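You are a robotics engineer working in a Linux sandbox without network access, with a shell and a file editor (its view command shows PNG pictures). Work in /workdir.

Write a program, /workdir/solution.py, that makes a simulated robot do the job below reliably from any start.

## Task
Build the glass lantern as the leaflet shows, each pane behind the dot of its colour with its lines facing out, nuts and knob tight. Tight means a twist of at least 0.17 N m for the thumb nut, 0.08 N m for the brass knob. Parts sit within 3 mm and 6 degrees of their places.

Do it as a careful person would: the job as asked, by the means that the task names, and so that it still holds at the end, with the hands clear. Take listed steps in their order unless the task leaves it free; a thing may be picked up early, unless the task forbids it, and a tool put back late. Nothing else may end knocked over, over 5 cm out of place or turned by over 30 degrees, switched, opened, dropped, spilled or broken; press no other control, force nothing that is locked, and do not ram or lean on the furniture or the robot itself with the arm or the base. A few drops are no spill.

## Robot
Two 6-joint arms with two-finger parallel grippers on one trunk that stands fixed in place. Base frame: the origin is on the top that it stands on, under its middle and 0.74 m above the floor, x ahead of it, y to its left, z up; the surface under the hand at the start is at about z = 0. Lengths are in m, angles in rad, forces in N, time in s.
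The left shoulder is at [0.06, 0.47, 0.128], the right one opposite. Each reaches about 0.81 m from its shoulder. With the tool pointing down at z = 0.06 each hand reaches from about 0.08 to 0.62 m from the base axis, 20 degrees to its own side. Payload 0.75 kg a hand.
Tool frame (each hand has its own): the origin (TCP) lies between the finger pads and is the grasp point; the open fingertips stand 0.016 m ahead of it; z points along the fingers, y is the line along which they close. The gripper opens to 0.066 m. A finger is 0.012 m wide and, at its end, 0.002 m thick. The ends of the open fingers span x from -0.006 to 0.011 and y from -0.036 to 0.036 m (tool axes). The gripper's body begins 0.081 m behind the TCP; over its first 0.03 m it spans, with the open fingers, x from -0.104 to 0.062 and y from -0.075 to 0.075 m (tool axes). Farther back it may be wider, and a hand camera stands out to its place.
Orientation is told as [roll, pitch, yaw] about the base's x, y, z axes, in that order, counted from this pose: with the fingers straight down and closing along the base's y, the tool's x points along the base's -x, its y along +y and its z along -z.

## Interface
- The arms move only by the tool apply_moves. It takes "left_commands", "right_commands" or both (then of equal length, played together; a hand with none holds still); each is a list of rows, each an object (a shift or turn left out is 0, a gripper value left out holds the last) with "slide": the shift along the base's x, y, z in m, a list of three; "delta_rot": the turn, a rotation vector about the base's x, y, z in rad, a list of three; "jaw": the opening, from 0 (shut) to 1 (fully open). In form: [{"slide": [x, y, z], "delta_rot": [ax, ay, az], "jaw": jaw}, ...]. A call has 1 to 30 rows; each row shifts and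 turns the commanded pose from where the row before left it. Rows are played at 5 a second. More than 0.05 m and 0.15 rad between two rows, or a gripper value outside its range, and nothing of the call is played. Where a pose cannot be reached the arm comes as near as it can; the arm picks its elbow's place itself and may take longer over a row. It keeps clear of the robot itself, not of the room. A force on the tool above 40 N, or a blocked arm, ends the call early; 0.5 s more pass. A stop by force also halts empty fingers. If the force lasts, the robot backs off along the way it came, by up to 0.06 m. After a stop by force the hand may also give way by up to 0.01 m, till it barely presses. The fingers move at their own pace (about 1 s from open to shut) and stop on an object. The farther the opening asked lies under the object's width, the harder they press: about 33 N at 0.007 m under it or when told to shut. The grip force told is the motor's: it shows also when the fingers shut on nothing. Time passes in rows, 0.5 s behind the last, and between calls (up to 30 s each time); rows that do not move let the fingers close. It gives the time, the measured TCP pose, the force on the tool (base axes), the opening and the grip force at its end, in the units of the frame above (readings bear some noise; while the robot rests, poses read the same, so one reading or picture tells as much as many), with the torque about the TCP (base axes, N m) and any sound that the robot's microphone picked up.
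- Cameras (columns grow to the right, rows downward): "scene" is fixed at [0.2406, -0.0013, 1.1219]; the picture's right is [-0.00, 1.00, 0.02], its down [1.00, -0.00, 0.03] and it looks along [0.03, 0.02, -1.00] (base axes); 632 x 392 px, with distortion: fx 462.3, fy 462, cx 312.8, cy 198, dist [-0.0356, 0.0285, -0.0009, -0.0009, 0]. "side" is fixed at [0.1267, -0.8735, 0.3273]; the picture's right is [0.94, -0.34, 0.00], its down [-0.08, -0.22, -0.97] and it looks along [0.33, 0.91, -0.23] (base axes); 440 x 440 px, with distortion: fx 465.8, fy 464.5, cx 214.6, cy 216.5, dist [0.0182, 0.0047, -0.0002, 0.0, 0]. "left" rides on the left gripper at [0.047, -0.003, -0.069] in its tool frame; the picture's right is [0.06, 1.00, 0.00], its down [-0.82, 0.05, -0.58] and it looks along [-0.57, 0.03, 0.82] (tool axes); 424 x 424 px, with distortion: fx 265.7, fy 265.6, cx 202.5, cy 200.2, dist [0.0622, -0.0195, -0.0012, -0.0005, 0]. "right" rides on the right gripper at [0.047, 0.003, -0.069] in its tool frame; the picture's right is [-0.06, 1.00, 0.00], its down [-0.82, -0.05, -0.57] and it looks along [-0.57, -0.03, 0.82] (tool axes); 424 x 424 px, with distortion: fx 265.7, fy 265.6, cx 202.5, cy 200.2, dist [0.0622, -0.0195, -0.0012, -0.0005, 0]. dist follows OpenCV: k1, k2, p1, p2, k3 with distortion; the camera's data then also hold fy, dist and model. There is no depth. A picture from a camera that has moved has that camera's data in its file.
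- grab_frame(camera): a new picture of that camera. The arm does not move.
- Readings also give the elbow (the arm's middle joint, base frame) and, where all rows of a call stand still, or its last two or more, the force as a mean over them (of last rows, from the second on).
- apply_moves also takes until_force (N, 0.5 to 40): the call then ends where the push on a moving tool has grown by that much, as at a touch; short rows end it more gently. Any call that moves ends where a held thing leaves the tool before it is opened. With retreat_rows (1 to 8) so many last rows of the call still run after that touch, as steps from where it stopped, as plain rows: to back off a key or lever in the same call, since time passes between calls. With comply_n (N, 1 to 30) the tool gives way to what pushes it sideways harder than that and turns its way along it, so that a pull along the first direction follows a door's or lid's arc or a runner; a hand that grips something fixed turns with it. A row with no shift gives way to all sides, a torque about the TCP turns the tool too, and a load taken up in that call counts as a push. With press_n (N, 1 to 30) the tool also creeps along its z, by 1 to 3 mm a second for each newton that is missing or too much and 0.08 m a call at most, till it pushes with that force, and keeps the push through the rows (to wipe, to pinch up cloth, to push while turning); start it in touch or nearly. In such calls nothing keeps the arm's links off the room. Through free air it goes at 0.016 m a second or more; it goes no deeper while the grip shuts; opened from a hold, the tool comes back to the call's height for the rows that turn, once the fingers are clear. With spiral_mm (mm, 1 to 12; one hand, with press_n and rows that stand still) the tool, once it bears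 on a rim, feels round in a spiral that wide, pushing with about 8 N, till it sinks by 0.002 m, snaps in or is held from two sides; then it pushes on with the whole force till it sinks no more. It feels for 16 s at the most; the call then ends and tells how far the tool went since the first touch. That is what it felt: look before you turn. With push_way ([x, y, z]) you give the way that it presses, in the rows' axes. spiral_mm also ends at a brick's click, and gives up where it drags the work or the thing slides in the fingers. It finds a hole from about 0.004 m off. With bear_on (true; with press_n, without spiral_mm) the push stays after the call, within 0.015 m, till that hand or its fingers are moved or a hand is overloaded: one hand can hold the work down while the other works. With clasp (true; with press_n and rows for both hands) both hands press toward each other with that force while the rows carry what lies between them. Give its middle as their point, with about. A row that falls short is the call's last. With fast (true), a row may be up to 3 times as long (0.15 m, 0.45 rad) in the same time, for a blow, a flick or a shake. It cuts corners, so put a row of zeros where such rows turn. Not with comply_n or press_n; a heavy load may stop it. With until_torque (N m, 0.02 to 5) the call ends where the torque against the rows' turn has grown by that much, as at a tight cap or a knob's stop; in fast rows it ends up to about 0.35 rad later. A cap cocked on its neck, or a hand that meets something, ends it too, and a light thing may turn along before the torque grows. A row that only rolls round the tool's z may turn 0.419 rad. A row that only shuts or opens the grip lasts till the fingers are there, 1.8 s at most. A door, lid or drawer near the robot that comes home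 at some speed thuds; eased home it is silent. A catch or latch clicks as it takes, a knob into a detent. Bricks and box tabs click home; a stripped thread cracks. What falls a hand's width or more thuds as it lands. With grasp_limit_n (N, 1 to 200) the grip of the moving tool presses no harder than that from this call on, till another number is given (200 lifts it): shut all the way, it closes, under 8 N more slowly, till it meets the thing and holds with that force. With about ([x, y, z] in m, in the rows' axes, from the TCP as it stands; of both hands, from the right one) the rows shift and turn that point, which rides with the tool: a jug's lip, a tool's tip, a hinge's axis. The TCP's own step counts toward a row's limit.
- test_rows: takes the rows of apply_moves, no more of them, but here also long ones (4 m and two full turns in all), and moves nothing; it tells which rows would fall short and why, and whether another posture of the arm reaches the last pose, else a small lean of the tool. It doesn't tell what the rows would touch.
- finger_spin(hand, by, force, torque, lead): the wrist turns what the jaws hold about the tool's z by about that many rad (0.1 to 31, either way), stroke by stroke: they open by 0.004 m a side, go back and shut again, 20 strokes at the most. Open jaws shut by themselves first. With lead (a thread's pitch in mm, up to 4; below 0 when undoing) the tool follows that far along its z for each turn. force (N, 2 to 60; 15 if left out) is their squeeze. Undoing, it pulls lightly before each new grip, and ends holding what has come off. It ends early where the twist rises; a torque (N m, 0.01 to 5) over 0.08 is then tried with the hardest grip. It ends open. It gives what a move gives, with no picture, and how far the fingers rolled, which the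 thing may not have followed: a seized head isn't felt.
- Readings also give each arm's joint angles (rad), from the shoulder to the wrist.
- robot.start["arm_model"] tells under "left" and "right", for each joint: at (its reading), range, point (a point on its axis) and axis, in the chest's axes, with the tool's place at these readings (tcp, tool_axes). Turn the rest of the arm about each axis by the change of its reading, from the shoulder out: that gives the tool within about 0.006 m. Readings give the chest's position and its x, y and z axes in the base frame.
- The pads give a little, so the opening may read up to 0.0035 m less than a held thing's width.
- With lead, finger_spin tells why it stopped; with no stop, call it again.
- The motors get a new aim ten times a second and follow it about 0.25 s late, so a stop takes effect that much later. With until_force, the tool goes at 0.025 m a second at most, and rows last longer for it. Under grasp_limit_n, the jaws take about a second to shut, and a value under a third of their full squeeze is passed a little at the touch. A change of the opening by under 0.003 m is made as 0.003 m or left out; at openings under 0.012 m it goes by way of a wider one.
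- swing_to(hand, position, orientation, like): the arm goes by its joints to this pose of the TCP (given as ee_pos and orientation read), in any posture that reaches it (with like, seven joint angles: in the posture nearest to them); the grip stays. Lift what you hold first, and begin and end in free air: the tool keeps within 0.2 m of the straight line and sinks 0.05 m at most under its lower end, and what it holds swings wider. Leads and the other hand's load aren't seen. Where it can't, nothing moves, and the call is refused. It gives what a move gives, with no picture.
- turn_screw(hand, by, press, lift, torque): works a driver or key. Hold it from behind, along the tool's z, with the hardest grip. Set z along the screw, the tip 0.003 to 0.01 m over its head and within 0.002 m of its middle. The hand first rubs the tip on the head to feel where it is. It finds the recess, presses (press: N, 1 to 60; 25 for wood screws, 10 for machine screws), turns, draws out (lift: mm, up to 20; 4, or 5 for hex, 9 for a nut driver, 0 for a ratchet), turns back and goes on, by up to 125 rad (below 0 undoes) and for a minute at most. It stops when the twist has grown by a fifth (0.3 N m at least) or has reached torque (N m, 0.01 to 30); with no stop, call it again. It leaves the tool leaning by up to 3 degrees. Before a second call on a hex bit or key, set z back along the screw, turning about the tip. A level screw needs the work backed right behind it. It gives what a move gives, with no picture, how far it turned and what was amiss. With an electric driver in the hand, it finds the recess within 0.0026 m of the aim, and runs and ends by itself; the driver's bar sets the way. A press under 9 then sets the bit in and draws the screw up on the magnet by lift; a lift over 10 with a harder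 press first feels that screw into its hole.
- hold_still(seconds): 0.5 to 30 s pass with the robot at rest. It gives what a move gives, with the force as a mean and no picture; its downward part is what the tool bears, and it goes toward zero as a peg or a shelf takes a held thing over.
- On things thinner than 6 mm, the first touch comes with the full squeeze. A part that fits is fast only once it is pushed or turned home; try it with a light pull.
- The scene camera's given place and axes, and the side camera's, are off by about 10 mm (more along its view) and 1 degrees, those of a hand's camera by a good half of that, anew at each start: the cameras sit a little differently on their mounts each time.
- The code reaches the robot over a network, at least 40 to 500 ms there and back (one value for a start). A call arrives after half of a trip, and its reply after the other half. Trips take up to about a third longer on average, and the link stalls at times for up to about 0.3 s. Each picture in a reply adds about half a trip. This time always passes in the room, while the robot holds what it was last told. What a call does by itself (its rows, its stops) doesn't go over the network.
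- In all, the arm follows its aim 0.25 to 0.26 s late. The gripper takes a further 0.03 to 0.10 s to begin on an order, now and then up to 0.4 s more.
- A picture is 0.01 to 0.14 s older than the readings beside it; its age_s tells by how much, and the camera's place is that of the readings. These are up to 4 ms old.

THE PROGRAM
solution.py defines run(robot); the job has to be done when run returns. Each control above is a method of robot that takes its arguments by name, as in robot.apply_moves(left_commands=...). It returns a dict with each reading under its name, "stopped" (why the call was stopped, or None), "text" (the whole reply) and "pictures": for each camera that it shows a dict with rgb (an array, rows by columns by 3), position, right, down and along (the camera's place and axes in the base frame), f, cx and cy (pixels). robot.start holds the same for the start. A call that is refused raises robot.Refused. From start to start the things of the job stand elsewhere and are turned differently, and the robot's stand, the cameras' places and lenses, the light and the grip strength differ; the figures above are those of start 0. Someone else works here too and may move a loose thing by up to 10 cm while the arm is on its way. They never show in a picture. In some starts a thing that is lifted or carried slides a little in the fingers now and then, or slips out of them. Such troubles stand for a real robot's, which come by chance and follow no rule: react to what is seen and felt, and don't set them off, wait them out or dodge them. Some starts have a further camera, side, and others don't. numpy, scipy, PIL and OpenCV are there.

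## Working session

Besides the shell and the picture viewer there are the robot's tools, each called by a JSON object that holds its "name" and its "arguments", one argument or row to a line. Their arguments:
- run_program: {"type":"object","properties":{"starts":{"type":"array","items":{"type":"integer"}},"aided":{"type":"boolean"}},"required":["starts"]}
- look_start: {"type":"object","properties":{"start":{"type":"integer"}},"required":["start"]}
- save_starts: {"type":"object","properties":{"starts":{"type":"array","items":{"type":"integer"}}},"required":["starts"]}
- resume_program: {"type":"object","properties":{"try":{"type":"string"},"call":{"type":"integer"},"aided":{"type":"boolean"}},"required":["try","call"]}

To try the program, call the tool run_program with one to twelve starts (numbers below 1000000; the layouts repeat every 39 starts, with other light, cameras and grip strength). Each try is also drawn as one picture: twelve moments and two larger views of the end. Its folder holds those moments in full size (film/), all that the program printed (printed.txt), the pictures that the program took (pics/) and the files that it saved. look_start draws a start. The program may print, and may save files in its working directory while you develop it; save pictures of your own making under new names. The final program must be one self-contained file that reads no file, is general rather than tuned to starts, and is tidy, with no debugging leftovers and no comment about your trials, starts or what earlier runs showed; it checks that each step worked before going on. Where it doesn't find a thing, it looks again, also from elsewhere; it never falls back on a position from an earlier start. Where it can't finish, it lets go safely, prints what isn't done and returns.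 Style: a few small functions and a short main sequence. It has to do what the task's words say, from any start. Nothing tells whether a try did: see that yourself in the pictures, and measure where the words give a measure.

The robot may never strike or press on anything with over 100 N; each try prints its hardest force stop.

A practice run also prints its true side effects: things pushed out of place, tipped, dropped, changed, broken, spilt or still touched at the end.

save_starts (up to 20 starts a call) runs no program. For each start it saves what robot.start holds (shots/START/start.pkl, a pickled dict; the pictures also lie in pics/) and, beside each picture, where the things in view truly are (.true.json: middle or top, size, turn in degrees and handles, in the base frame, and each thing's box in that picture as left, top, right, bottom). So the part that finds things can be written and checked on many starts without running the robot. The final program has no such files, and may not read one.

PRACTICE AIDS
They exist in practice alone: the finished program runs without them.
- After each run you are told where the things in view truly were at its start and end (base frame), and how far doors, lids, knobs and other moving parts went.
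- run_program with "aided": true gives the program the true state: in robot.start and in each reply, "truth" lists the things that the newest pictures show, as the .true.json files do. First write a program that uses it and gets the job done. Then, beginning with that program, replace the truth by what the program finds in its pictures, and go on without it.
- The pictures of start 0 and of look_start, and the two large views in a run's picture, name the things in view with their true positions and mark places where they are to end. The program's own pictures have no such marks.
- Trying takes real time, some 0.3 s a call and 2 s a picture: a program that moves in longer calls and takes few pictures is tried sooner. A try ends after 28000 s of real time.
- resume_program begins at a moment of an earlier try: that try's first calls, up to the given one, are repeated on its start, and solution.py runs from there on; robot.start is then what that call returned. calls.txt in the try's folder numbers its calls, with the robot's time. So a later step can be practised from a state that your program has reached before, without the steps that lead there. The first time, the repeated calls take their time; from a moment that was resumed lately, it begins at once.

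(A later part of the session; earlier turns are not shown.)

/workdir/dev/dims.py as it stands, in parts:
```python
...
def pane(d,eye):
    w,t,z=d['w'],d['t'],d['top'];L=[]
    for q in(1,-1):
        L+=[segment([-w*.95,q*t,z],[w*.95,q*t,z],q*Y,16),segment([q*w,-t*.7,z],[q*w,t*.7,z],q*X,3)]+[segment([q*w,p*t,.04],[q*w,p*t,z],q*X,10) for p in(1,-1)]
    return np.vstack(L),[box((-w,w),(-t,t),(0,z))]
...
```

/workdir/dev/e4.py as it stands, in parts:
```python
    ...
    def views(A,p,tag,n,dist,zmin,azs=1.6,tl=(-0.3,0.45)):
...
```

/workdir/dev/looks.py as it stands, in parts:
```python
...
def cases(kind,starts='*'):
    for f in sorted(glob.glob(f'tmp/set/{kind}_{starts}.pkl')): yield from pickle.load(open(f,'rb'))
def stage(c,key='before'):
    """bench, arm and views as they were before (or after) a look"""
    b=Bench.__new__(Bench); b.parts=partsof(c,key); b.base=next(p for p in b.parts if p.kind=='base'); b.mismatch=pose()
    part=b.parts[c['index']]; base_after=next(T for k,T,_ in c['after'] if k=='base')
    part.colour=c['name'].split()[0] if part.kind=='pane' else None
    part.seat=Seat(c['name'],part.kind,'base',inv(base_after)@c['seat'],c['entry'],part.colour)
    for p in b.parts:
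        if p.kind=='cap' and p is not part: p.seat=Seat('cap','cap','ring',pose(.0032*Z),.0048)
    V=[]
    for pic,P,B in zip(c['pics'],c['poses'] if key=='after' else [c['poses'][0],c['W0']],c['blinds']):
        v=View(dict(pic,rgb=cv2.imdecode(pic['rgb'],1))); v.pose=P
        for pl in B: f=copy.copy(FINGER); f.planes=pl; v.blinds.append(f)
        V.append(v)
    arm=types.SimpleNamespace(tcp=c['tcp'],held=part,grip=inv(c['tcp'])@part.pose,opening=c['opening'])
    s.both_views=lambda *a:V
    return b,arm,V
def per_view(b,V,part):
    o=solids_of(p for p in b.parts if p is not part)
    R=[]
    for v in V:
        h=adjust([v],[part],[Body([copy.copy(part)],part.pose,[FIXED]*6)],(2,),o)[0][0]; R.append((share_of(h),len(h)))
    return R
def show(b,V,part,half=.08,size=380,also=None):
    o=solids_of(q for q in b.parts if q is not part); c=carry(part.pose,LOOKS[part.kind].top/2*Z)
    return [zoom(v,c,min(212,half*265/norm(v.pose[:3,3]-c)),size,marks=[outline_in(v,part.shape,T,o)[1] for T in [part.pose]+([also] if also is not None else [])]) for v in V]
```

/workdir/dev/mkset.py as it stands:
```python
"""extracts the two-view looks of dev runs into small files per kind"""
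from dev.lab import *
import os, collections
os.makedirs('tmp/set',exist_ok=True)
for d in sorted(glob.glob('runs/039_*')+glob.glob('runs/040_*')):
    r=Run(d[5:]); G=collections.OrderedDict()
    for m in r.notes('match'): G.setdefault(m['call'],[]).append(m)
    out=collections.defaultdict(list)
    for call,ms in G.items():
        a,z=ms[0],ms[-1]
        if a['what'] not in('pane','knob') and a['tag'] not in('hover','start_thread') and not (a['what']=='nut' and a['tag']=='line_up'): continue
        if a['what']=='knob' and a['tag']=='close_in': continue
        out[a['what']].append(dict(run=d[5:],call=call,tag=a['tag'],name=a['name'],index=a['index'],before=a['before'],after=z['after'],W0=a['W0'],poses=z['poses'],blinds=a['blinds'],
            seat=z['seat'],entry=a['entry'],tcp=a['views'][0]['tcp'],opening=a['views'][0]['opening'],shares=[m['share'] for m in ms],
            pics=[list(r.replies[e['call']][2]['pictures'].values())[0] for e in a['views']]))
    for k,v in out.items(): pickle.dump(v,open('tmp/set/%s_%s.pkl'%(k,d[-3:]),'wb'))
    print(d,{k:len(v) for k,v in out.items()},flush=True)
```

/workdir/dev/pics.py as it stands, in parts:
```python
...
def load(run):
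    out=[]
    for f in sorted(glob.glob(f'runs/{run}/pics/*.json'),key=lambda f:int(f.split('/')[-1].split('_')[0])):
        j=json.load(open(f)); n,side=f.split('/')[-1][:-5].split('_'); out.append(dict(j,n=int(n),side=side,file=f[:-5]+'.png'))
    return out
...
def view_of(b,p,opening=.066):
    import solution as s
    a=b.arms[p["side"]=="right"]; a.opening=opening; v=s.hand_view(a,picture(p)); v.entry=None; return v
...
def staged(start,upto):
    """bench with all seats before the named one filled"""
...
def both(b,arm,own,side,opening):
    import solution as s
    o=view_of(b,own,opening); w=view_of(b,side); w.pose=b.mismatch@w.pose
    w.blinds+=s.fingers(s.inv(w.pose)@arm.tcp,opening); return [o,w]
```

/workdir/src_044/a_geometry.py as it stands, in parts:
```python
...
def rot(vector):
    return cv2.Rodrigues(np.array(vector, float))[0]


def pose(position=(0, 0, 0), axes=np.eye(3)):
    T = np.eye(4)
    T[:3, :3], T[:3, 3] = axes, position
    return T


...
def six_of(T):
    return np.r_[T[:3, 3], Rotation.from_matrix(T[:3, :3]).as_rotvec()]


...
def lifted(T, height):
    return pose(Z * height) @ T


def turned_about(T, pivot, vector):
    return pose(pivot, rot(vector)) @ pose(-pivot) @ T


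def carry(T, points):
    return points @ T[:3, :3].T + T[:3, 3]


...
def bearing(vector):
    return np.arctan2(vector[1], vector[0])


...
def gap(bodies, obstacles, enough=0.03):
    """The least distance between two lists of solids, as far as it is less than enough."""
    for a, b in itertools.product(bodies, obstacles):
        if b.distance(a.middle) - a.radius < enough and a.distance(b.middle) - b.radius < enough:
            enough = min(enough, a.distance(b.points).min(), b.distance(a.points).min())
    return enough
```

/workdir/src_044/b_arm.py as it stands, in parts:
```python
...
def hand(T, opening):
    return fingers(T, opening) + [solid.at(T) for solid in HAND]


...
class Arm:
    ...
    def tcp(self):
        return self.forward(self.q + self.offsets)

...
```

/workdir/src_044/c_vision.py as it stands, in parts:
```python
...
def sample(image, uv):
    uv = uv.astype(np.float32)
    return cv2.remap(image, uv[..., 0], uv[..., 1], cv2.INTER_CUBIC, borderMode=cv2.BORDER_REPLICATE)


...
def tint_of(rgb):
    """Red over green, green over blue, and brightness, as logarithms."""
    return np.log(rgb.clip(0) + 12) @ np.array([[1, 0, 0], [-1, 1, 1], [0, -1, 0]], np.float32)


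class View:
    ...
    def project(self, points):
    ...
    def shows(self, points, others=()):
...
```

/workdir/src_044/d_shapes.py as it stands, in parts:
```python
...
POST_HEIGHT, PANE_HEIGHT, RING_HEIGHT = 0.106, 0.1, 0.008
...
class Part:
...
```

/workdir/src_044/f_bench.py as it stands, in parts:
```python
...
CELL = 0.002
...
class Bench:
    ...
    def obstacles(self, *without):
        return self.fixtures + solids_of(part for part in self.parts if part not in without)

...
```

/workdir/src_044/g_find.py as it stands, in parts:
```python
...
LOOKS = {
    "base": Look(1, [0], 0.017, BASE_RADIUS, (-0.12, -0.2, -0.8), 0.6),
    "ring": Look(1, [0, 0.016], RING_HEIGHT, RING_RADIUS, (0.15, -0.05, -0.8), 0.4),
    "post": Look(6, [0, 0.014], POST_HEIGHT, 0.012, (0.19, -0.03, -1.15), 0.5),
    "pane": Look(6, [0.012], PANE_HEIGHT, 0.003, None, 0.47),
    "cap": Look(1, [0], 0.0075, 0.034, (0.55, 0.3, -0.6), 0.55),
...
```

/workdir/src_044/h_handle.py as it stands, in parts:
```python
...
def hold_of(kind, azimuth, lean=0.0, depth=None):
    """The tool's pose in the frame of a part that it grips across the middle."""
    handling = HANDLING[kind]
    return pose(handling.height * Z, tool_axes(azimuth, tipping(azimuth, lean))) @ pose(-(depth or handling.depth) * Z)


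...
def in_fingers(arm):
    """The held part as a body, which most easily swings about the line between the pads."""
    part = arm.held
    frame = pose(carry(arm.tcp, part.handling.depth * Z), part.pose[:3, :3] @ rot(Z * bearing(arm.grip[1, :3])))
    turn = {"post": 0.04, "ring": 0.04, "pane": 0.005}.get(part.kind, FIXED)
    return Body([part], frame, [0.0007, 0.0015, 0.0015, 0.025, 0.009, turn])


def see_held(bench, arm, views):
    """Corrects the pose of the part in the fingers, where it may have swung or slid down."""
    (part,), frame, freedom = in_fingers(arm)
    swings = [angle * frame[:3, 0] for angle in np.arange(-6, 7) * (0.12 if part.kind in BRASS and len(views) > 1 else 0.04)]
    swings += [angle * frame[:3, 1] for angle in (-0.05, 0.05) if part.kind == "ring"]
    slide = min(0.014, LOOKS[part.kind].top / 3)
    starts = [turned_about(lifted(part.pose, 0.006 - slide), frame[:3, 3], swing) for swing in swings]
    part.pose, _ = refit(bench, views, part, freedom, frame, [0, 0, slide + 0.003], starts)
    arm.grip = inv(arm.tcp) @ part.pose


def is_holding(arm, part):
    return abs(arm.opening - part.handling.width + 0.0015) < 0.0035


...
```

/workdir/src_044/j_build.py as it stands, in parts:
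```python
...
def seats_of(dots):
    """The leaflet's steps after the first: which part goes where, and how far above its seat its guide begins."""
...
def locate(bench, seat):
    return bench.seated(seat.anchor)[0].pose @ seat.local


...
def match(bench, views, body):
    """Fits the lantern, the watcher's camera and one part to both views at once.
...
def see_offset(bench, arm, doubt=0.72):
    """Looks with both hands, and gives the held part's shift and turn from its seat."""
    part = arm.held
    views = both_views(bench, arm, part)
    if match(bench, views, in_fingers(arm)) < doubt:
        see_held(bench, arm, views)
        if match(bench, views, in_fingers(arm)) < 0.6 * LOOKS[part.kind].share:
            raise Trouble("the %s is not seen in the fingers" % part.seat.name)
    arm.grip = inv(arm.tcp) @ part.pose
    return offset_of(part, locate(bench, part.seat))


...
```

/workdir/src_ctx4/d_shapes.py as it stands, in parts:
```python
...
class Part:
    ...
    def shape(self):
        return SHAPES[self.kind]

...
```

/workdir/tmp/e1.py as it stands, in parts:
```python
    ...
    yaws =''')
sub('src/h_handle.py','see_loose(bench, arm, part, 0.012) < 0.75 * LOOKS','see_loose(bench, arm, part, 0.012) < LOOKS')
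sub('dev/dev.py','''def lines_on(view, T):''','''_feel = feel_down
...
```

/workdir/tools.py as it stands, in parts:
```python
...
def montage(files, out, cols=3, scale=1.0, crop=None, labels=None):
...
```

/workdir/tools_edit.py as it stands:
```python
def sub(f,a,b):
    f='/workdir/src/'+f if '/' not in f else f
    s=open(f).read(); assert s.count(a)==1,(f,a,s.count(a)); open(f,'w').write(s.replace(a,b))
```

```bash
cd /workdir; mv dev/mkset.py tmp/mkset.py; time ./py tmp/mkset.py; du -sh tmp/set
```

```text
runs/039_start210 {'cup': 1, 'candle': 1, 'post': 6, 'pane': 54, 'ring': 1, 'nut': 11, 'cap': 1, 'knob': 6}
runs/039_start211 {'cup': 1, 'candle': 1, 'post': 7, 'pane': 47, 'ring': 1, 'nut': 12, 'cap': 1, 'knob': 4}
runs/039_start212 {'cup': 1, 'candle': 1, 'post': 6, 'pane': 47, 'ring': 1, 'nut': 10, 'cap': 1, 'knob': 6}
runs/039_start213 {'cup': 1, 'candle': 1, 'post': 6, 'pane': 39, 'ring': 1, 'nut': 9, 'cap': 1, 'knob': 4}
runs/039_start214 {'cup': 1, 'candle': 1, 'post': 6, 'pane': 40, 'ring': 1, 'nut': 12, 'cap': 1, 'knob': 5}
runs/039_start215 {'cup': 1, 'candle': 1, 'post': 7, 'pane': 59, 'ring': 1, 'nut': 19, 'cap': 1, 'knob': 7}
runs/039_start216 {'cup': 1, 'candle': 1, 'post': 7, 'pane': 41, 'ring': 1, 'nut': 11, 'cap': 1, 'knob': 4}
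runs/039_start217 {'cup': 1, 'candle': 1, 'post': 6, 'pane': 45, 'ring': 1, 'nut': 13, 'cap': 1, 'knob': 4}
runs/039_start218 {'cup': 1, 'candle': 1, 'post': 6, 'pane': 55, 'ring': 1, 'nut': 13, 'cap': 1, 'knob': 5}
runs/039_start219 {'cup': 1, 'candle': 1, 'post': 6, 'pane': 47, 'ring': 1, 'nut': 16, 'cap': 1, 'knob': 6}
runs/040_start220 {'cup': 1, 'candle': 1, 'post': 7, 'pane': 61, 'ring': 2, 'nut': 11, 'cap': 1, 'knob': 6}
runs/040_start221 {'cup': 1, 'candle': 1, 'post': 6, 'pane': 56, 'ring': 1, 'nut': 11, 'cap': 1, 'knob': 4}
runs/040_start222 {'cup': 1, 'candle': 1, 'post': 6, 'pane': 123, 'ring': 2, 'nut': 13, 'cap': 1, 'knob': 4}
runs/040_start223 {'cup': 1, 'candle': 1, 'post': 6, 'pane': 45, 'ring': 2, 'nut': 9, 'cap': 1, 'knob': 4}
runs/040_start224 {'cup': 1, 'candle': 1, 'post': 6, 'pane': 42, 'ring': 1, 'nut': 10, 'cap': 1, 'knob': 6}
runs/040_start225 {'cup': 1, 'candle': 1, 'post': 6, 'pane': 43, 'ring': 1, 'nut': 9, 'cap': 1, 'knob': 39}
runs/040_start226 {'cup': 1, 'candle': 1, 'post': 7, 'pane': 48, 'ring': 1, 'nut': 12, 'cap': 1, 'knob': 5}
runs/040_start227 {'cup': 1, 'candle': 1, 'post': 6, 'pane': 45, 'ring': 1, 'nut': 13, 'cap': 1, 'knob': 6}
runs/040_start228 {'cup': 1, 'candle': 1, 'post': 6, 'pane': 52, 'ring': 1, 'nut': 11, 'cap': 1, 'knob': 5}
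runs/040_start229 {'cup': 1, 'candle': 1, 'post': 6, 'pane': 48, 'ring': 1, 'nut': 9, 'cap': 1, 'knob': 5}
795M	tmp/set
real	0m10.442s
user	0m6.854s
sys	0m2.801s
```

```bash
cd /workdir; cat > tmp/a.py <<'E'
from dev.looks import *
rows=[]
for kind in ('pane','post','knob','nut','cup','candle','cap','ring'):
    R=[]
    for c in cases(kind):
        if c['tag'] not in('hover','line_up'): continue
        b,arm,V=stage(c,'after'); (a,na),(w,nw)=per_view(b,V,arm.held); R.append((a,na,w,nw,c['shares'][-1]))
        if kind=='pane' and c['tag']=='hover' and w<.62: print('  ',c['run'],c['call'],c['name'],'own %.2f/%d watcher %.2f/%d'%(a,na,w,nw),np.round(c['shares'],2),(arm.grip[:3,3]*1e3).round())
    R=np.array(R); print(kind,len(R)); 
    for i,n in enumerate(['own','n','watch','n','all']): print('   ',n,np.percentile(R[:,i],[0,2,10,25,50,75,98]).round(2))
E
time ./py tmp/a.py
```

```text
   039_start210 589 blue pane own 0.84/40 watcher 0.51/62 [0.64 0.65] [-2.  0. 85.]
   039_start212 615 orange pane own 0.82/48 watcher 0.60/50 [0.7  0.71] [-10.   0.  83.]
   039_start215 644 green pane own 0.43/42 watcher 0.44/61 [0.44 0.43] [ 2.  0. 81.]
   039_start216 702 blue pane own 0.70/58 watcher 0.43/49 [0.56 0.58] [ 4.  1. 85.]
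   040_start224 599 blue pane own 0.87/42 watcher 0.60/64 [0.62 0.71] [-3.  1. 85.]
   040_start224 803 green pane own 0.86/51 watcher 0.61/61 [0.58 0.72] [-3.  0. 79.]
   040_start226 636 blue pane own 0.90/51 watcher 0.51/61 [0.7  0.69] [ 1.  0. 80.]
   040_start226 769 orange pane own 0.92/51 watcher 0.54/63 [0.73] [ 1. -0. 82.]
   040_start227 805 blue pane own 0.79/56 watcher 0.60/61 [0.58 0.71] [ 2. -0. 85.]
   040_start229 643 red pane own 0.91/39 watcher 0.50/62 [0.57 0.66] [-0.  0. 84.]
pane 537
    own [0.41 0.59 0.69 0.75 0.82 0.89 0.96]
    n [16. 29. 39. 43. 52. 54. 63.]
    watch [0.43 0.52 0.64 0.75 0.85 0.92 1.  ]
    n [43. 46. 48. 52. 61. 63. 68.]
    all [0.43 0.62 0.71 0.77 0.83 0.87 0.94]
post 125
    own [0.65 0.72 0.81 0.88 0.92 0.96 1.  ]
    n [ 66.    67.    69.    75.   108.   116.   123.52]
    watch [0.35 0.44 0.54 0.64 0.82 0.94 1.  ]
    n [30.   36.48 40.8  45.   55.   60.   66.52]
    all [0.61 0.67 0.75 0.79 0.88 0.93 0.98]
knob 90
    own [0.2  0.32 0.46 0.51 0.58 0.64 0.82]
    n [22. 22. 23. 25. 27. 27. 29.]
    watch [0.53 0.63 0.74 0.84 0.88 0.93 0.98]
    n [49.   51.78 57.   59.   61.   63.   72.  ]
    all [0.57 0.61 0.67 0.74 0.79 0.83 0.88]
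nut 174
    own [0.43 0.54 0.63 0.69 0.75 0.79 0.87]
    n [32. 32. 34. 35. 35. 36. 38.]
    watch [0.28 0.52 0.62 0.74 0.84 0.91 1.  ]
    n [16.   18.92 27.   32.   35.   38.75 44.54]
    all [0.55 0.64 0.67 0.73 0.78 0.82 0.91]
cup 20
    own [0.58 0.59 0.61 0.67 0.7  0.74 0.79]
    n [124.   124.38 125.   126.   126.5  127.25 128.  ]
    watch [0.39 0.41 0.45 0.5  0.58 0.63 0.65]
    n [100.   102.28 106.9  113.25 118.   124.   126.86]
    all [0.55 0.56 0.58 0.6  0.64 0.67 0.69]
candle 20
    own [0.56 0.56 0.57 0.66 0.72 0.77 0.8 ]
    n [42.   42.38 43.   45.75 47.   48.   50.62]
    watch [0.63 0.63 0.65 0.71 0.78 0.9  0.97]
    n [45.   45.   45.   50.   51.   52.25 53.  ]
    all [0.66 0.66 0.67 0.68 0.74 0.83 0.86]
cap 20
    own [0.76 0.78 0.83 0.91 0.94 0.95 0.98]
    n [58.   62.56 73.6  75.   76.   77.   77.62]
    watch [0.5  0.56 0.7  0.74 0.78 0.84 0.87]
    n [ 80.    86.08  98.7  101.   102.   102.   104.  ]
    all [0.7  0.72 0.76 0.8  0.84 0.88 0.9 ]
ring 23
    own [0.43 0.54 0.75 0.78 0.81 0.85 0.89]
    n [77.   79.2  82.2  84.   86.   88.   91.56]
    watch [0.44 0.51 0.69 0.74 0.81 0.85 0.9 ]
    n [171.   175.84 184.4  192.   205.   219.5  243.68]
    all [0.44 0.55 0.73 0.75 0.79 0.84 0.89]
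real	0m14.776s
user	0m13.979s
sys	0m0.315s
```

```bash
cd /workdir; cat > tmp/a.py <<'E'
from dev.looks import *
want={('210',589),('212',615),('215',644),('216',702),('224',599),('224',803),('226',636),('226',769),('227',805),('229',643)}
ims=[];labs=[]
for c in cases('pane'):
    if (c['run'][-3:],c['call']) in want:
        b,arm,V=stage(c,'after'); ims.append(show(b,V,arm.held,.085,300)[1]); labs.append(c['run'][-3:]+' %d'%c['call'])
for c in list(cases('knob'))[::11][:10]:
    b,arm,V=stage(c,'after'); ims.append(show(b,V,arm.held,.022,300)[0]); labs.append(c['run'][-3:]+' %d'%c['call'])
montage(ims,'tmp/m.png',5,labels=labs)
E
time ./py tmp/a.py
```

```text
real	0m1.286s
user	0m1.159s
sys	0m0.212s
```

View /workdir/tmp/m.png

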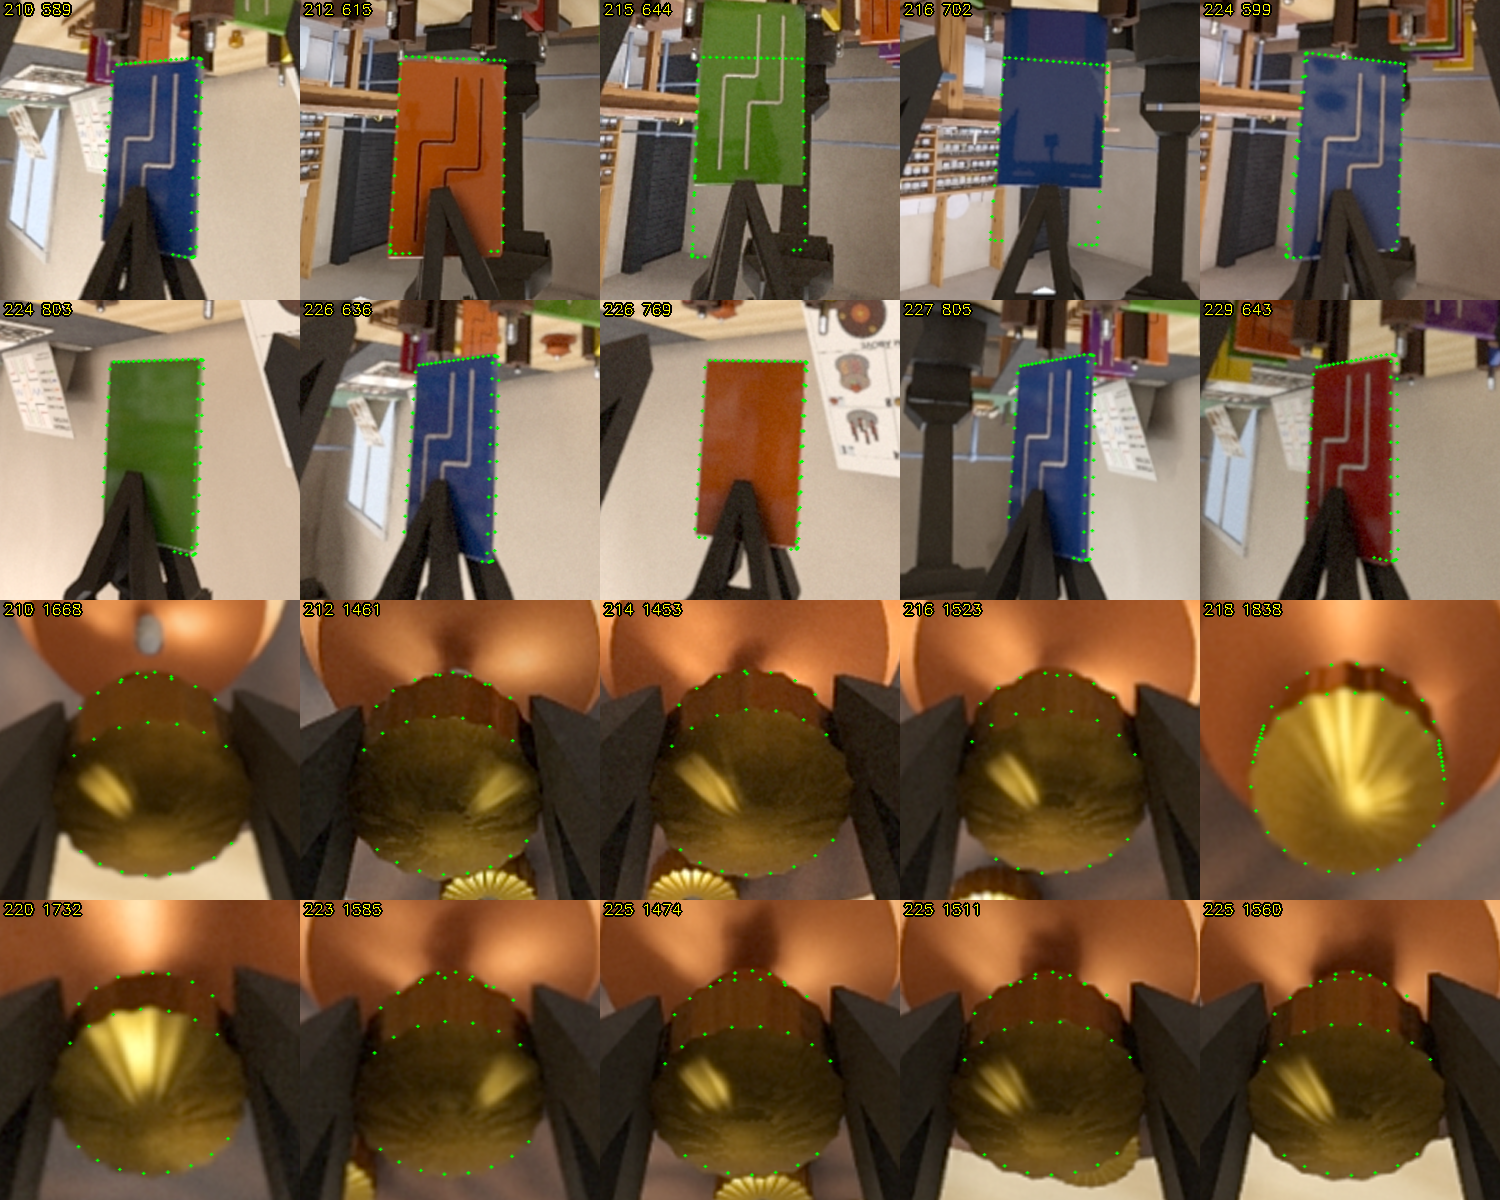

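```bash
cd /workdir; cat > tmp/bench_pane.py <<'E'
from dev.looks import *
import sys,time
kind=sys.argv[1]; mode=sys.argv[2]; every=int(sys.argv[3]); rng=np.random.default_rng(1); R=[]; bad=[]; t0=time.time()
KNOWN={('215',644),('216',702),('215',647),('215',650)}
for c in [c for c in cases(kind) if c['tag'] in('hover','line_up') and (c['tag']=='hover' or mode=='none')][::every]:
    if (c['run'][-3:],c['call']) in KNOWN: continue
    b,arm,V=stage(c,'after'); G=arm.grip.copy()
    b,arm,V=stage(c,'before'); p=arm.held
    if mode!='none':
        p.pose=arm.tcp@G; arm.grip=G; fr=in_fingers(arm).frame; top=LOOKS[kind].top
        room=top-carry(inv(G),.016*Z)[2]
        if room<.015: continue
        d=rng.uniform(.004,room); a=rng.uniform(-.02,.02)*(mode=='any'); sw=rng.normal()*(.1 if mode=='any' else .02)
        p.pose=turned_about(pose(fr[:3,2]*d+fr[:3,1]*a)@p.pose,fr[:3,3],sw*fr[:3,0]); arm.grip=inv(arm.tcp)@p.pose
    else: d=a=sw=0
    try: see_offset(b,arm)
    except Trouble as e: print('trouble',e)
    e=six_of(inv(G)@arm.grip); miss=norm(e[:3])>.004 or norm(e[3:5])>.05; R.append(miss)
    if miss:
        print(c['run'][-3:],c['call'],c['name'],'slide %.0f %.0f %.2f'%(d*1e3,a*1e3,sw),'err',(e*MM).round(1)); bad.append(show(b,V,p,.085,300,arm.tcp@G)[1])
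print(kind,mode,'missed',sum(R),'of',len(R),'%.1fs each'%((time.time()-t0)/len(R)))
if bad: montage(bad[:15],'tmp/m.png',5)
E
(./py tmp/bench_pane.py pane down 2 | tail -12) & (./py tmp/bench_pane.py pane any 3 | tail -4); wait
```

```text
228 591 green pane slide 12 11 0.09 err [-8.1 -0.1 -0.2 -0.1 -0.2 -0. ]
229 602 purple pane slide 22 -2 0.07 err [ 0.2 -0.2  5.  -0.   0.3 -0.1]
229 720 yellow pane slide 27 9 -0.25 err [-6.  -0.3  0.6 -0.1 -4.8 -0.1]
pane any missed 29 of 41 1.3s each
211 663 blue pane slide 5 0 0.01 err [ 0.5 -0.2  5.4 -0.2 -0.1 -0.1]
213 701 red pane slide 22 0 0.01 err [-0.5 -0.1 19.2 -0.3 -0.4  0.3]
214 652 blue pane slide 11 0 -0.00 err [-0.2  0.   4.3 -0.   0.4  0. ]
217 581 red pane slide 28 -0 -0.01 err [ 0.3 -0.2 29.3 -0.1 -0.6 -0.3]
223 584 blue pane slide 8 -0 -0.01 err [ 0.2  0.1 -6.2 -0.3 -0.3  0.4]
226 636 blue pane slide 29 -0 -0.00 err [ 1.  -0.2 28.6  0.  -0.3  0.2]
229 554 blue pane slide 32 0 -0.01 err [ 0.7 -0.9 10.4 -0.1  0.  -0. ]
pane down missed 7 of 59 1.4s each
```

```bash
cd /workdir; cat > tmp/e.py <<'E'
from tools_edit import sub
sub('src/h_handle.py','''def is_holding(arm, part):''','''def trace_pane(bench, view, pane):
    """Moves a pane within its own plane to where its colour fills its outline in a view from the side; tells whether it did."""
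    middle = pane.pose @ pose(PANE_HEIGHT / 2 * Z)
    points = carry(middle, CELL * (np.arange(-40, 41)[:, None] * X + np.arange(-50, 51)[:, None, None] * Z))
    tints = tint_of(sample(view.image, view.project(points)))[..., :2]
    seen = view.shows(points.reshape(-1, 3), bench.obstacles(pane)).reshape(points.shape[:2])
    core = np.s_[35:58, 35:46]
    if seen[core].mean() < 0.5:
        return False
    colour = np.median(tints[core][seen[core]], axis=0)
    alike = seen * (1 - 2 * norm(tints - colour, axis=2) / norm(colour)).clip(-0.5, 0.5)
    swings = np.arange(-12, 13) * 0.03
    fills = np.array([cv2.blur(ndimage.rotate(alike, np.degrees(swing), reshape=False, order=1), (29, 49),
                               borderType=cv2.BORDER_CONSTANT) for swing in swings])
    turn, row, column = np.unravel_index(fills.argmax(), fills.shape)
    if fills.max() < fills[12, 50, 40] + 0.025:
        return False
    pane.pose = middle @ pose(axes=rot(-swings[turn] * Y)) @ pose(CELL * np.array([column - 40, 0, row - 50]) - PANE_HEIGHT / 2 * Z)
    return True


def is_holding(arm, part):''')
sub('src/j_build.py','''    if match(bench, views, in_fingers(arm)) < doubt:
        see_held(bench, arm, views)
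''','''    share = match(bench, views, in_fingers(arm))
    if trace_pane(bench, views[1], part) if part.kind == "pane" else share < doubt and see_held(bench, arm, views) is None:
''')
E
./py tmp/e.py; ./build.sh; sed -i 's/b.mismatch=pose()/b.mismatch=pose(); b.stands=b.walls=[]/' dev/looks.py
(./py tmp/bench_pane.py pane down 1 | tail -12) & (./py tmp/bench_pane.py pane any 1 | tail -24); wait
```

```text
2176 solution.py
222 935 red pane slide 31 -0 0.00 err [ 0.   0.4 31.2  0.2 -0.3  0. ]
223 584 blue pane slide 8 -0 -0.01 err [-0.2 -0.   7.9 -0.4 -0.2  0.1]
223 755 red pane slide 30 0 0.01 err [ 0.  -0.  30.6 -0.2 -0.1  0. ]
224 599 blue pane slide 11 -0 -0.03 err [ 1.5 -0.   8.7 -0.1  0.3 -0. ]
226 636 blue pane slide 33 0 -0.02 err [ 0.8 -0.  31.6  0.2 -0.3  0.1]
226 726 red pane slide 31 0 -0.02 err [-0.1  0.2 29.1 -0.  -0.   0.2]
227 850 purple pane slide 29 -0 0.00 err [ 0.5 -0.1 30.  -0.2 -0.5  0. ]
228 746 red pane slide 6 -0 -0.02 err [-0.4  0.1  4.  -0.3  0.3  0.1]
228 783 orange pane slide 26 -0 -0.01 err [-0.3 -0.1 26.8  0.1  0.7  0.1]
229 554 blue pane slide 28 0 0.00 err [-0.2 -0.1 28.1 -0.   0.2 -0. ]
229 602 purple pane slide 26 0 0.01 err [-0.  -0.2  5.6  0.1  0.9 -0. ]
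pane down missed 30 of 117 0.6s each
210 553 green pane slide 31 -8 0.04 err [ 6.1  0.8 33.3  0.4  1.2 -0. ]
210 589 blue pane slide 26 -4 0.04 err [-28.3  -0.3 123.6   0.5  21.3   0. ]
211 663 blue pane slide 9 -10 0.00 err [ 0.3 -0.2  5.2  0.   0.7 -0.1]
211 763 red pane slide 32 9 -0.02 err [-9.4  0.1 31.3  0.1 -0.4 -0. ]
211 842 yellow pane slide 7 5 -0.04 err [ 1.   0.   0.7  0.  -3.   0.1]
213 585 green pane slide 30 -1 -0.03 err [ 1.5  0.3 29.6  0.3 -0.8  0.1]
213 621 blue pane slide 4 6 -0.10 err [ 3.  -0.1  1.7  0.  -5.  -0. ]
214 577 yellow pane slide 31 6 0.08 err [-9.2 -0.2 31.6 -0.   3.7 -0. ]
215 907 red pane slide 25 -3 0.09 err [-3.4  0.2 25.9  0.   4.7 -0. ]
221 739 blue pane slide 27 4 -0.08 err [-2.3 -0.  28.1 -0.1  5.7 -0.1]
221 877 orange pane slide 4 -2 0.10 err [-5.1  1.   1.8  0.4  4.6 -0.1]
222 725 purple pane slide 22 -19 -0.06 err [ 36.7   0.9  -0.    0.2 -11.6   0.2]
223 626 purple pane slide 9 1 -0.11 err [-0.3  0.1 -0.9  0.2  5.   0.2]
226 636 blue pane slide 33 7 -0.09 err [-3.3 -0.1 32.6 -0.1 -4.7  0.1]
229 602 purple pane slide 26 13 0.06 err [ 0.4 -0.4  5.4 -0.1  0.9  0. ]
pane any missed 15 of 117 0.6s each
```

```bash
cd /workdir; sed -i 's/core = np.s_\[35:58, 35:46\]/core = np.s_[28:58, 35:46]/; s/if seen\[core\].mean() < 0.5:/if seen[core].mean() < 0.3:/' src/h_handle.py; ./build.sh
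cat > tmp/a.py <<'E'
from dev.looks import *
want={('210',589),('223',584),('224',599),('228',746),('229',602),('222',725),('211',663),('223',626),('221',877),('226',636),('212',615),('227',850)}
ims=[];labs=[]
for c in cases('pane'):
    if (c['run'][-3:],c['call']) in want:
        b,arm,V=stage(c,'after'); pane=arm.held; view=V[1]
        middle = pane.pose @ pose(PANE_HEIGHT / 2 * Z)
        points = carry(middle, CELL * (np.arange(-40, 41)[:, None] * X + np.arange(-50, 51)[:, None, None] * Z))
        rgb=sample(view.image, view.project(points)); tints = tint_of(rgb)[..., :2]
        seen = view.shows(points.reshape(-1, 3), b.obstacles(pane)).reshape(points.shape[:2])
        core = np.s_[28:58, 35:46]
        colour = np.median(tints[core][seen[core]], axis=0)
        alike = seen * (1 - 2 * norm(tints - colour, axis=2) / norm(colour)).clip(-0.5, 0.5)
        im=np.hstack([rgb[...,::-1].clip(0,255).astype(np.uint8),np.dstack([((alike+.5)*255).astype(np.uint8)]*3)])
        for o in (0,81): cv2.rectangle(im,(25+o,25),(55+o,75),(0,255,0),1)
        ims.append(cv2.resize(im[::-1],None,fx=2.3,fy=2.3,interpolation=0)); labs.append(c['run'][-3:]+' %d %s'%(c['call'],colour.round(2)))
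montage(ims,'tmp/m.png',4,labels=labs)
E
time ./py tmp/a.py
```

```text
2176 solution.py
real	0m1.859s
user	0m2.420s
sys	0m0.249s
```

View /workdir/tmp/m.png

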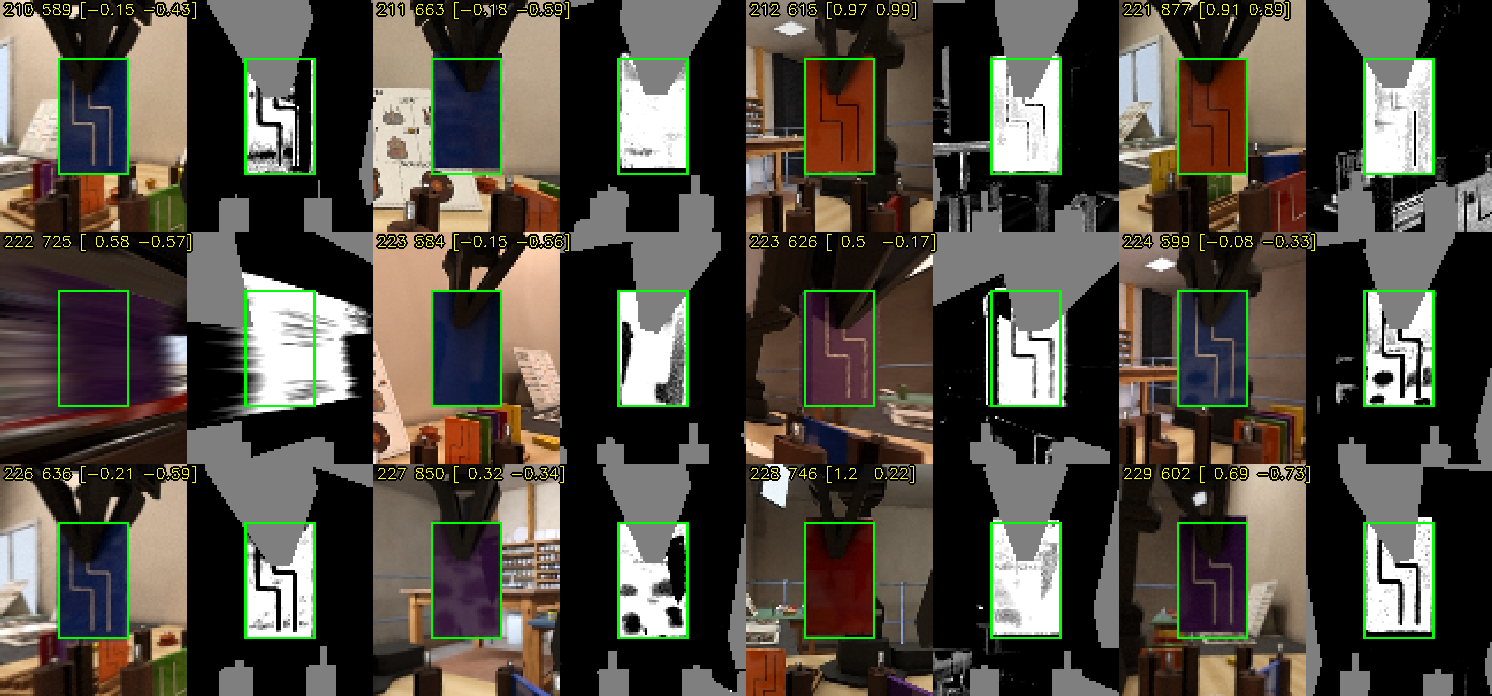

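```bash
cd /workdir; cat > tmp/e.py <<'E'
from tools_edit import sub
sub('src/h_handle.py','''    tints = tint_of(sample(view.image, view.project(points)))[..., :2]
''','''    tints = tint_of(sample(view.image, view.project(points))) @ [1, 1j, 0]
    tints -= np.median(tints.real) + 1j * np.median(tints.imag)
''')
sub('src/h_handle.py','''    if seen[core].mean() < 0.3:
        return False
    colour = np.median(tints[core][seen[core]], axis=0)
    alike = seen * (1 - 2 * norm(tints - colour, axis=2) / norm(colour)).clip(-0.5, 0.5)
''','''    if seen[core].mean() < 0.3 or abs(np.sin(bearing(carry(inv(middle), view.pose[:3, 3])))) < 0.4:
        return False
    tints /= np.median(tints[core][seen[core]].real) + 1j * np.median(tints[core][seen[core]].imag)
    alike = seen * (2 * (tints.real - 1.5 * abs(tints.imag)) - 0.9).clip(-0.5, 0.5)
''')
E
./py tmp/e.py; ./build.sh
(./py tmp/bench_pane.py pane down 1 | tail -12) & (./py tmp/bench_pane.py pane any 1 | tail -24); wait;  ./py tmp/bench_pane.py pane none 1 | tail -40
```

```text
2177 solution.py
211 663 blue pane slide 9 -0 0.00 err [ 0.5 -0.2  5.5 -0.2 -0.1 -0.1]
212 746 blue pane slide 24 0 0.01 err [-0.2  0.3 25.4 -0.1 -0.2  0. ]
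217 626 orange pane slide 13 0 0.01 err [ 0.5  0.1 12.9  0.  -0.5  0.2]
222 725 purple pane slide 22 -0 -0.01 err [-1.5  0.4 21.9  0.1  0.1 -0.1]
223 626 purple pane slide 9 0 -0.02 err [-6.1  0.1 -0.5 -0.  -0.2  0.2]
228 746 red pane slide 6 -0 -0.02 err [-0.4  0.1  4.  -0.3  0.3  0.1]
229 602 purple pane slide 26 0 0.01 err [-0.  -0.2  5.6  0.1  0.9 -0. ]
pane down missed 7 of 117 0.6s each
211 663 blue pane slide 9 -10 0.00 err [ 0.4 -0.2  5.4  0.   0.3 -0.1]
211 842 yellow pane slide 7 5 -0.04 err [ 1.   0.   0.7  0.  -3.   0.1]
213 621 blue pane slide 4 6 -0.10 err [ 3.  -0.1  1.7  0.  -5.  -0. ]
221 877 orange pane slide 4 -2 0.10 err [-5.1  1.   1.8  0.4  4.6 -0.1]
222 725 purple pane slide 22 -19 -0.06 err [21.1  0.7 22.6  0.2 -3.1  0. ]
223 626 purple pane slide 9 1 -0.11 err [-5.1  0.2 -0.5  0.  -0.7  0.2]
pane any missed 6 of 117 0.7s each
222 546 yellow pane slide 0 0 0.00 err [-4.2 -1.1 -2.1 -0.5  3.  -0.3]
223 626 purple pane slide 0 0 0.00 err [-6.1  0.1 -0.5 -0.  -0.2  0.1]
229 605 purple pane slide 0 0 0.00 err [-0.1 -0.1 -4.6 -0.1 -0.1  0.1]
pane none missed 3 of 533 0.3s each
```

View /workdir/tmp/m.png

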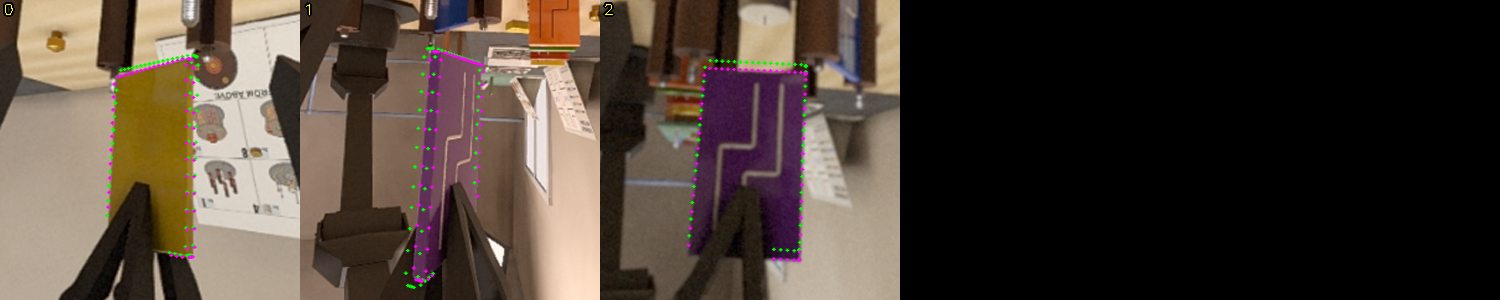

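```bash
cd /workdir; cat > tmp/e.py <<'E'
from tools_edit import sub
sub('src/h_handle.py','''    core = np.s_[28:58, 35:46]
    if seen[core].mean() < 0.3 or abs(np.sin(bearing(carry(inv(middle), view.pose[:3, 3])))) < 0.4:
''','''    core, slant = np.s_[28:58, 35:46], abs(np.tan(bearing(carry(inv(middle), view.pose[:3, 3])) + np.pi / 2))
    if seen[core].mean() < 0.3 or slant > 3:
''')
sub('src/h_handle.py','''(29, 49),''','''(29 + int(3 * slant), 49),''')
sub('src/j_build.py','''    if trace_pane(bench, views[1], part) if part.kind == "pane" else share < doubt and see_held(bench, arm, views) is None:
''','''    if part.kind == "pane" and trace_pane(bench, views[1], part):
        share = match(bench, views, in_fingers(arm))
    if share < doubt:
        see_held(bench, arm, views)
''')
sub('src/h_handle.py','''    slide = min(0.014, LOOKS[part.kind].top / 3)''','''    slide = min(0.018, LOOKS[part.kind].top / 3)''')
E
./py tmp/e.py; ./build.sh
(./py tmp/bench_pane.py pane down 1 | tail -12;  ./py tmp/bench_pane.py pane any 1 | tail -24) & ./py tmp/bench_pane.py pane none 1 | tail -40; wait
```

```text
2180 solution.py
211 663 blue pane slide 9 -0 0.00 err [ 0.5 -0.2  5.5 -0.2 -0.1 -0.1]
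228 746 red pane slide 6 -0 -0.02 err [-0.4  0.1  4.  -0.3  0.3  0.1]
229 602 purple pane slide 26 0 0.01 err [-0.  -0.2  5.6  0.1  0.9 -0. ]
pane down missed 3 of 117 0.8s each
211 663 blue pane slide 9 -10 0.00 err [ 0.3 -0.2  5.2 -0.   0.7 -0.1]
222 725 purple pane slide 22 -19 -0.06 err [ 31.7   0.4  -8.   -0.4 -11.2  -0.1]
229 602 purple pane slide 26 13 0.06 err [-0.3  0.1  5.2  0.1  0.3 -0. ]
pane any missed 3 of 117 0.8s each
211 663 blue pane slide 0 0 0.00 err [ 0.4 -0.2  5.2  0.   0.7 -0.2]
pane none missed 1 of 533 0.6s each
```

```bash
cd /workdir; cat > tmp/a.py <<'E'
from dev.pics import *
from dev.looks import *
ims=[];labs=[]
for c in cases('pane','21[56]'):
    if (c['run'][-3:],c['call']) in {('215',644),('216',702)}:
        b,arm,V=stage(c); see_offset(b,arm); ims.append(show(b,V,arm.held,.085,300)[1]); labs.append(c['call']); print(arm.grip[:3,3]*1e3)
P={p['n']:p for p in load('044_start232')}
b,k=staged(232,'green pane'); arm=b.arms[1]
for seat in seats_of(b.dots):
    if seat.kind=='pane' and seat.name not in [p.seat.name for p in b.parts if p.seat]:
        p=Part('pane',locate(b,seat),seat.colour); p.seat=seat; p.seated=True; b.parts.append(p)
view_of(b,P[885],.005); S=locate(b,k.seat); arm.held=k
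arm.grip=min([inv(lifted(hold_of('pane',a),-.006)) for a in (0,np.pi)],key=lambda g:norm((arm.tcp@g-S)[:3,:3]))
for n in (885,888,891,894,897,900,903,906,910,913,916,919,926):
    V=both(b,arm,P[n],P[n+1],.005); s.both_views=lambda *a:V
    try: o=see_offset(b,arm)
    except Trouble as e: print(e)
    S=locate(b,k.seat)
    print(n,(o[0]*1e3).round(1),'tip in pane',(carry(inv(arm.grip),.016*Z)*1e3).round(1),'swing %.2f'%arm.grip[0,2],'gap %.1f'%(1e3*gap(hand(S@inv(arm.grip),.006),b.obstacles(k))))
    ims.append(show(b,V,k,.085,300)[1]); labs.append(n)
montage(ims,'tmp/m2.png',5,labels=labs)
G=[]
for c in cases('pane'):
    if c['tag'] in('hover','line_up'):
        b,arm,V=stage(c,'after'); G.append((gap(hand(c['seat']@inv(arm.grip),.006),b.obstacles(arm.held))*1e3,c['run'],c['call']))
print(sorted(G)[:12])
E
./py tmp/a.py & ./py tmp/bench_pane.py post down 1 | tail -20; wait
```

```text
[  1.3063  -0.8865 113.6786]
[  4.0897   1.08   114.4446]
885 [ -1.4  -0.7 110.9] tip in pane [19.3  0.6 89.8] swing 0.20 gap -4.6
888 [ -3.5   0.2 105.4] tip in pane [18.4  0.9 90.4] swing 0.31 gap -5.4
891 [ -2.2   1.  103.6] tip in pane [17.7  0.8 89.6] swing 0.36 gap -5.3
894 [ -1.7   1.9 106.9] tip in pane [18.   0.7 89.6] swing 0.42 gap -5.9
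897 [ -1.8   1.6 106.4] tip in pane [17.7  0.8 90.1] swing 0.47 gap -5.8
900 [  0.7  -1.1 103.4] tip in pane [16.2  0.9 89. ] swing 0.68 gap -7.9
903 [ 3.8 -1.1 94. ] tip in pane [16.1  1.  90.1] swing 0.70 gap -10.7
906 [ 6.  -5.2 93.5] tip in pane [15.7  0.2 89.8] swing 0.71 gap -11.6
910 [  5.7  -1.4 109.6] tip in pane [15.9  0.9 89.7] swing 0.72 gap -11.1
913 [  3.6  -0.  110. ] tip in pane [15.9  1.  90.3] swing 0.72 gap -11.0
916 [ -0.3   0.3 104.6] tip in pane [16.   0.8 90.1] swing 0.80 gap -12.0
919 [ 2.1  0.1 95.9] tip in pane [16.2  0.9 91.1] swing 0.81 gap -11.8
926 [  6.8   1.8 141.4] tip in pane [16.1  0.9 91.1] swing 0.81 gap -12.3
[(np.float64(-2.448371933994019), '040_start229', 605), (np.float64(-2.40482392074573), '040_start229', 608), (np.float64(-2.3936059367289655), '040_start229', 611), (np.float64(-2.0975074375076397), '040_start227', 594), (np.float64(-2.0772514177727075), '040_start227', 591), (np.float64(-1.7106198051006494), '040_start227', 588), (np.float64(-1.5805400708571034), '040_start229', 569), (np.float64(-1.5089152185732284), '040_start229', 566), (np.float64(-1.475736674365763), '040_start229', 557), (np.float64(-1.4544915283659365), '040_start229', 563), (np.float64(-1.4500075346983166), '040_start229', 560), (np.float64(-0.9730473127180783), '040_start222', 630)]
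215 557 post 6 slide 11 0 0.02 err [-1.6  4.1  0.3  2.2  0.9  0.3]
post down missed 1 of 124 1.4s each
```

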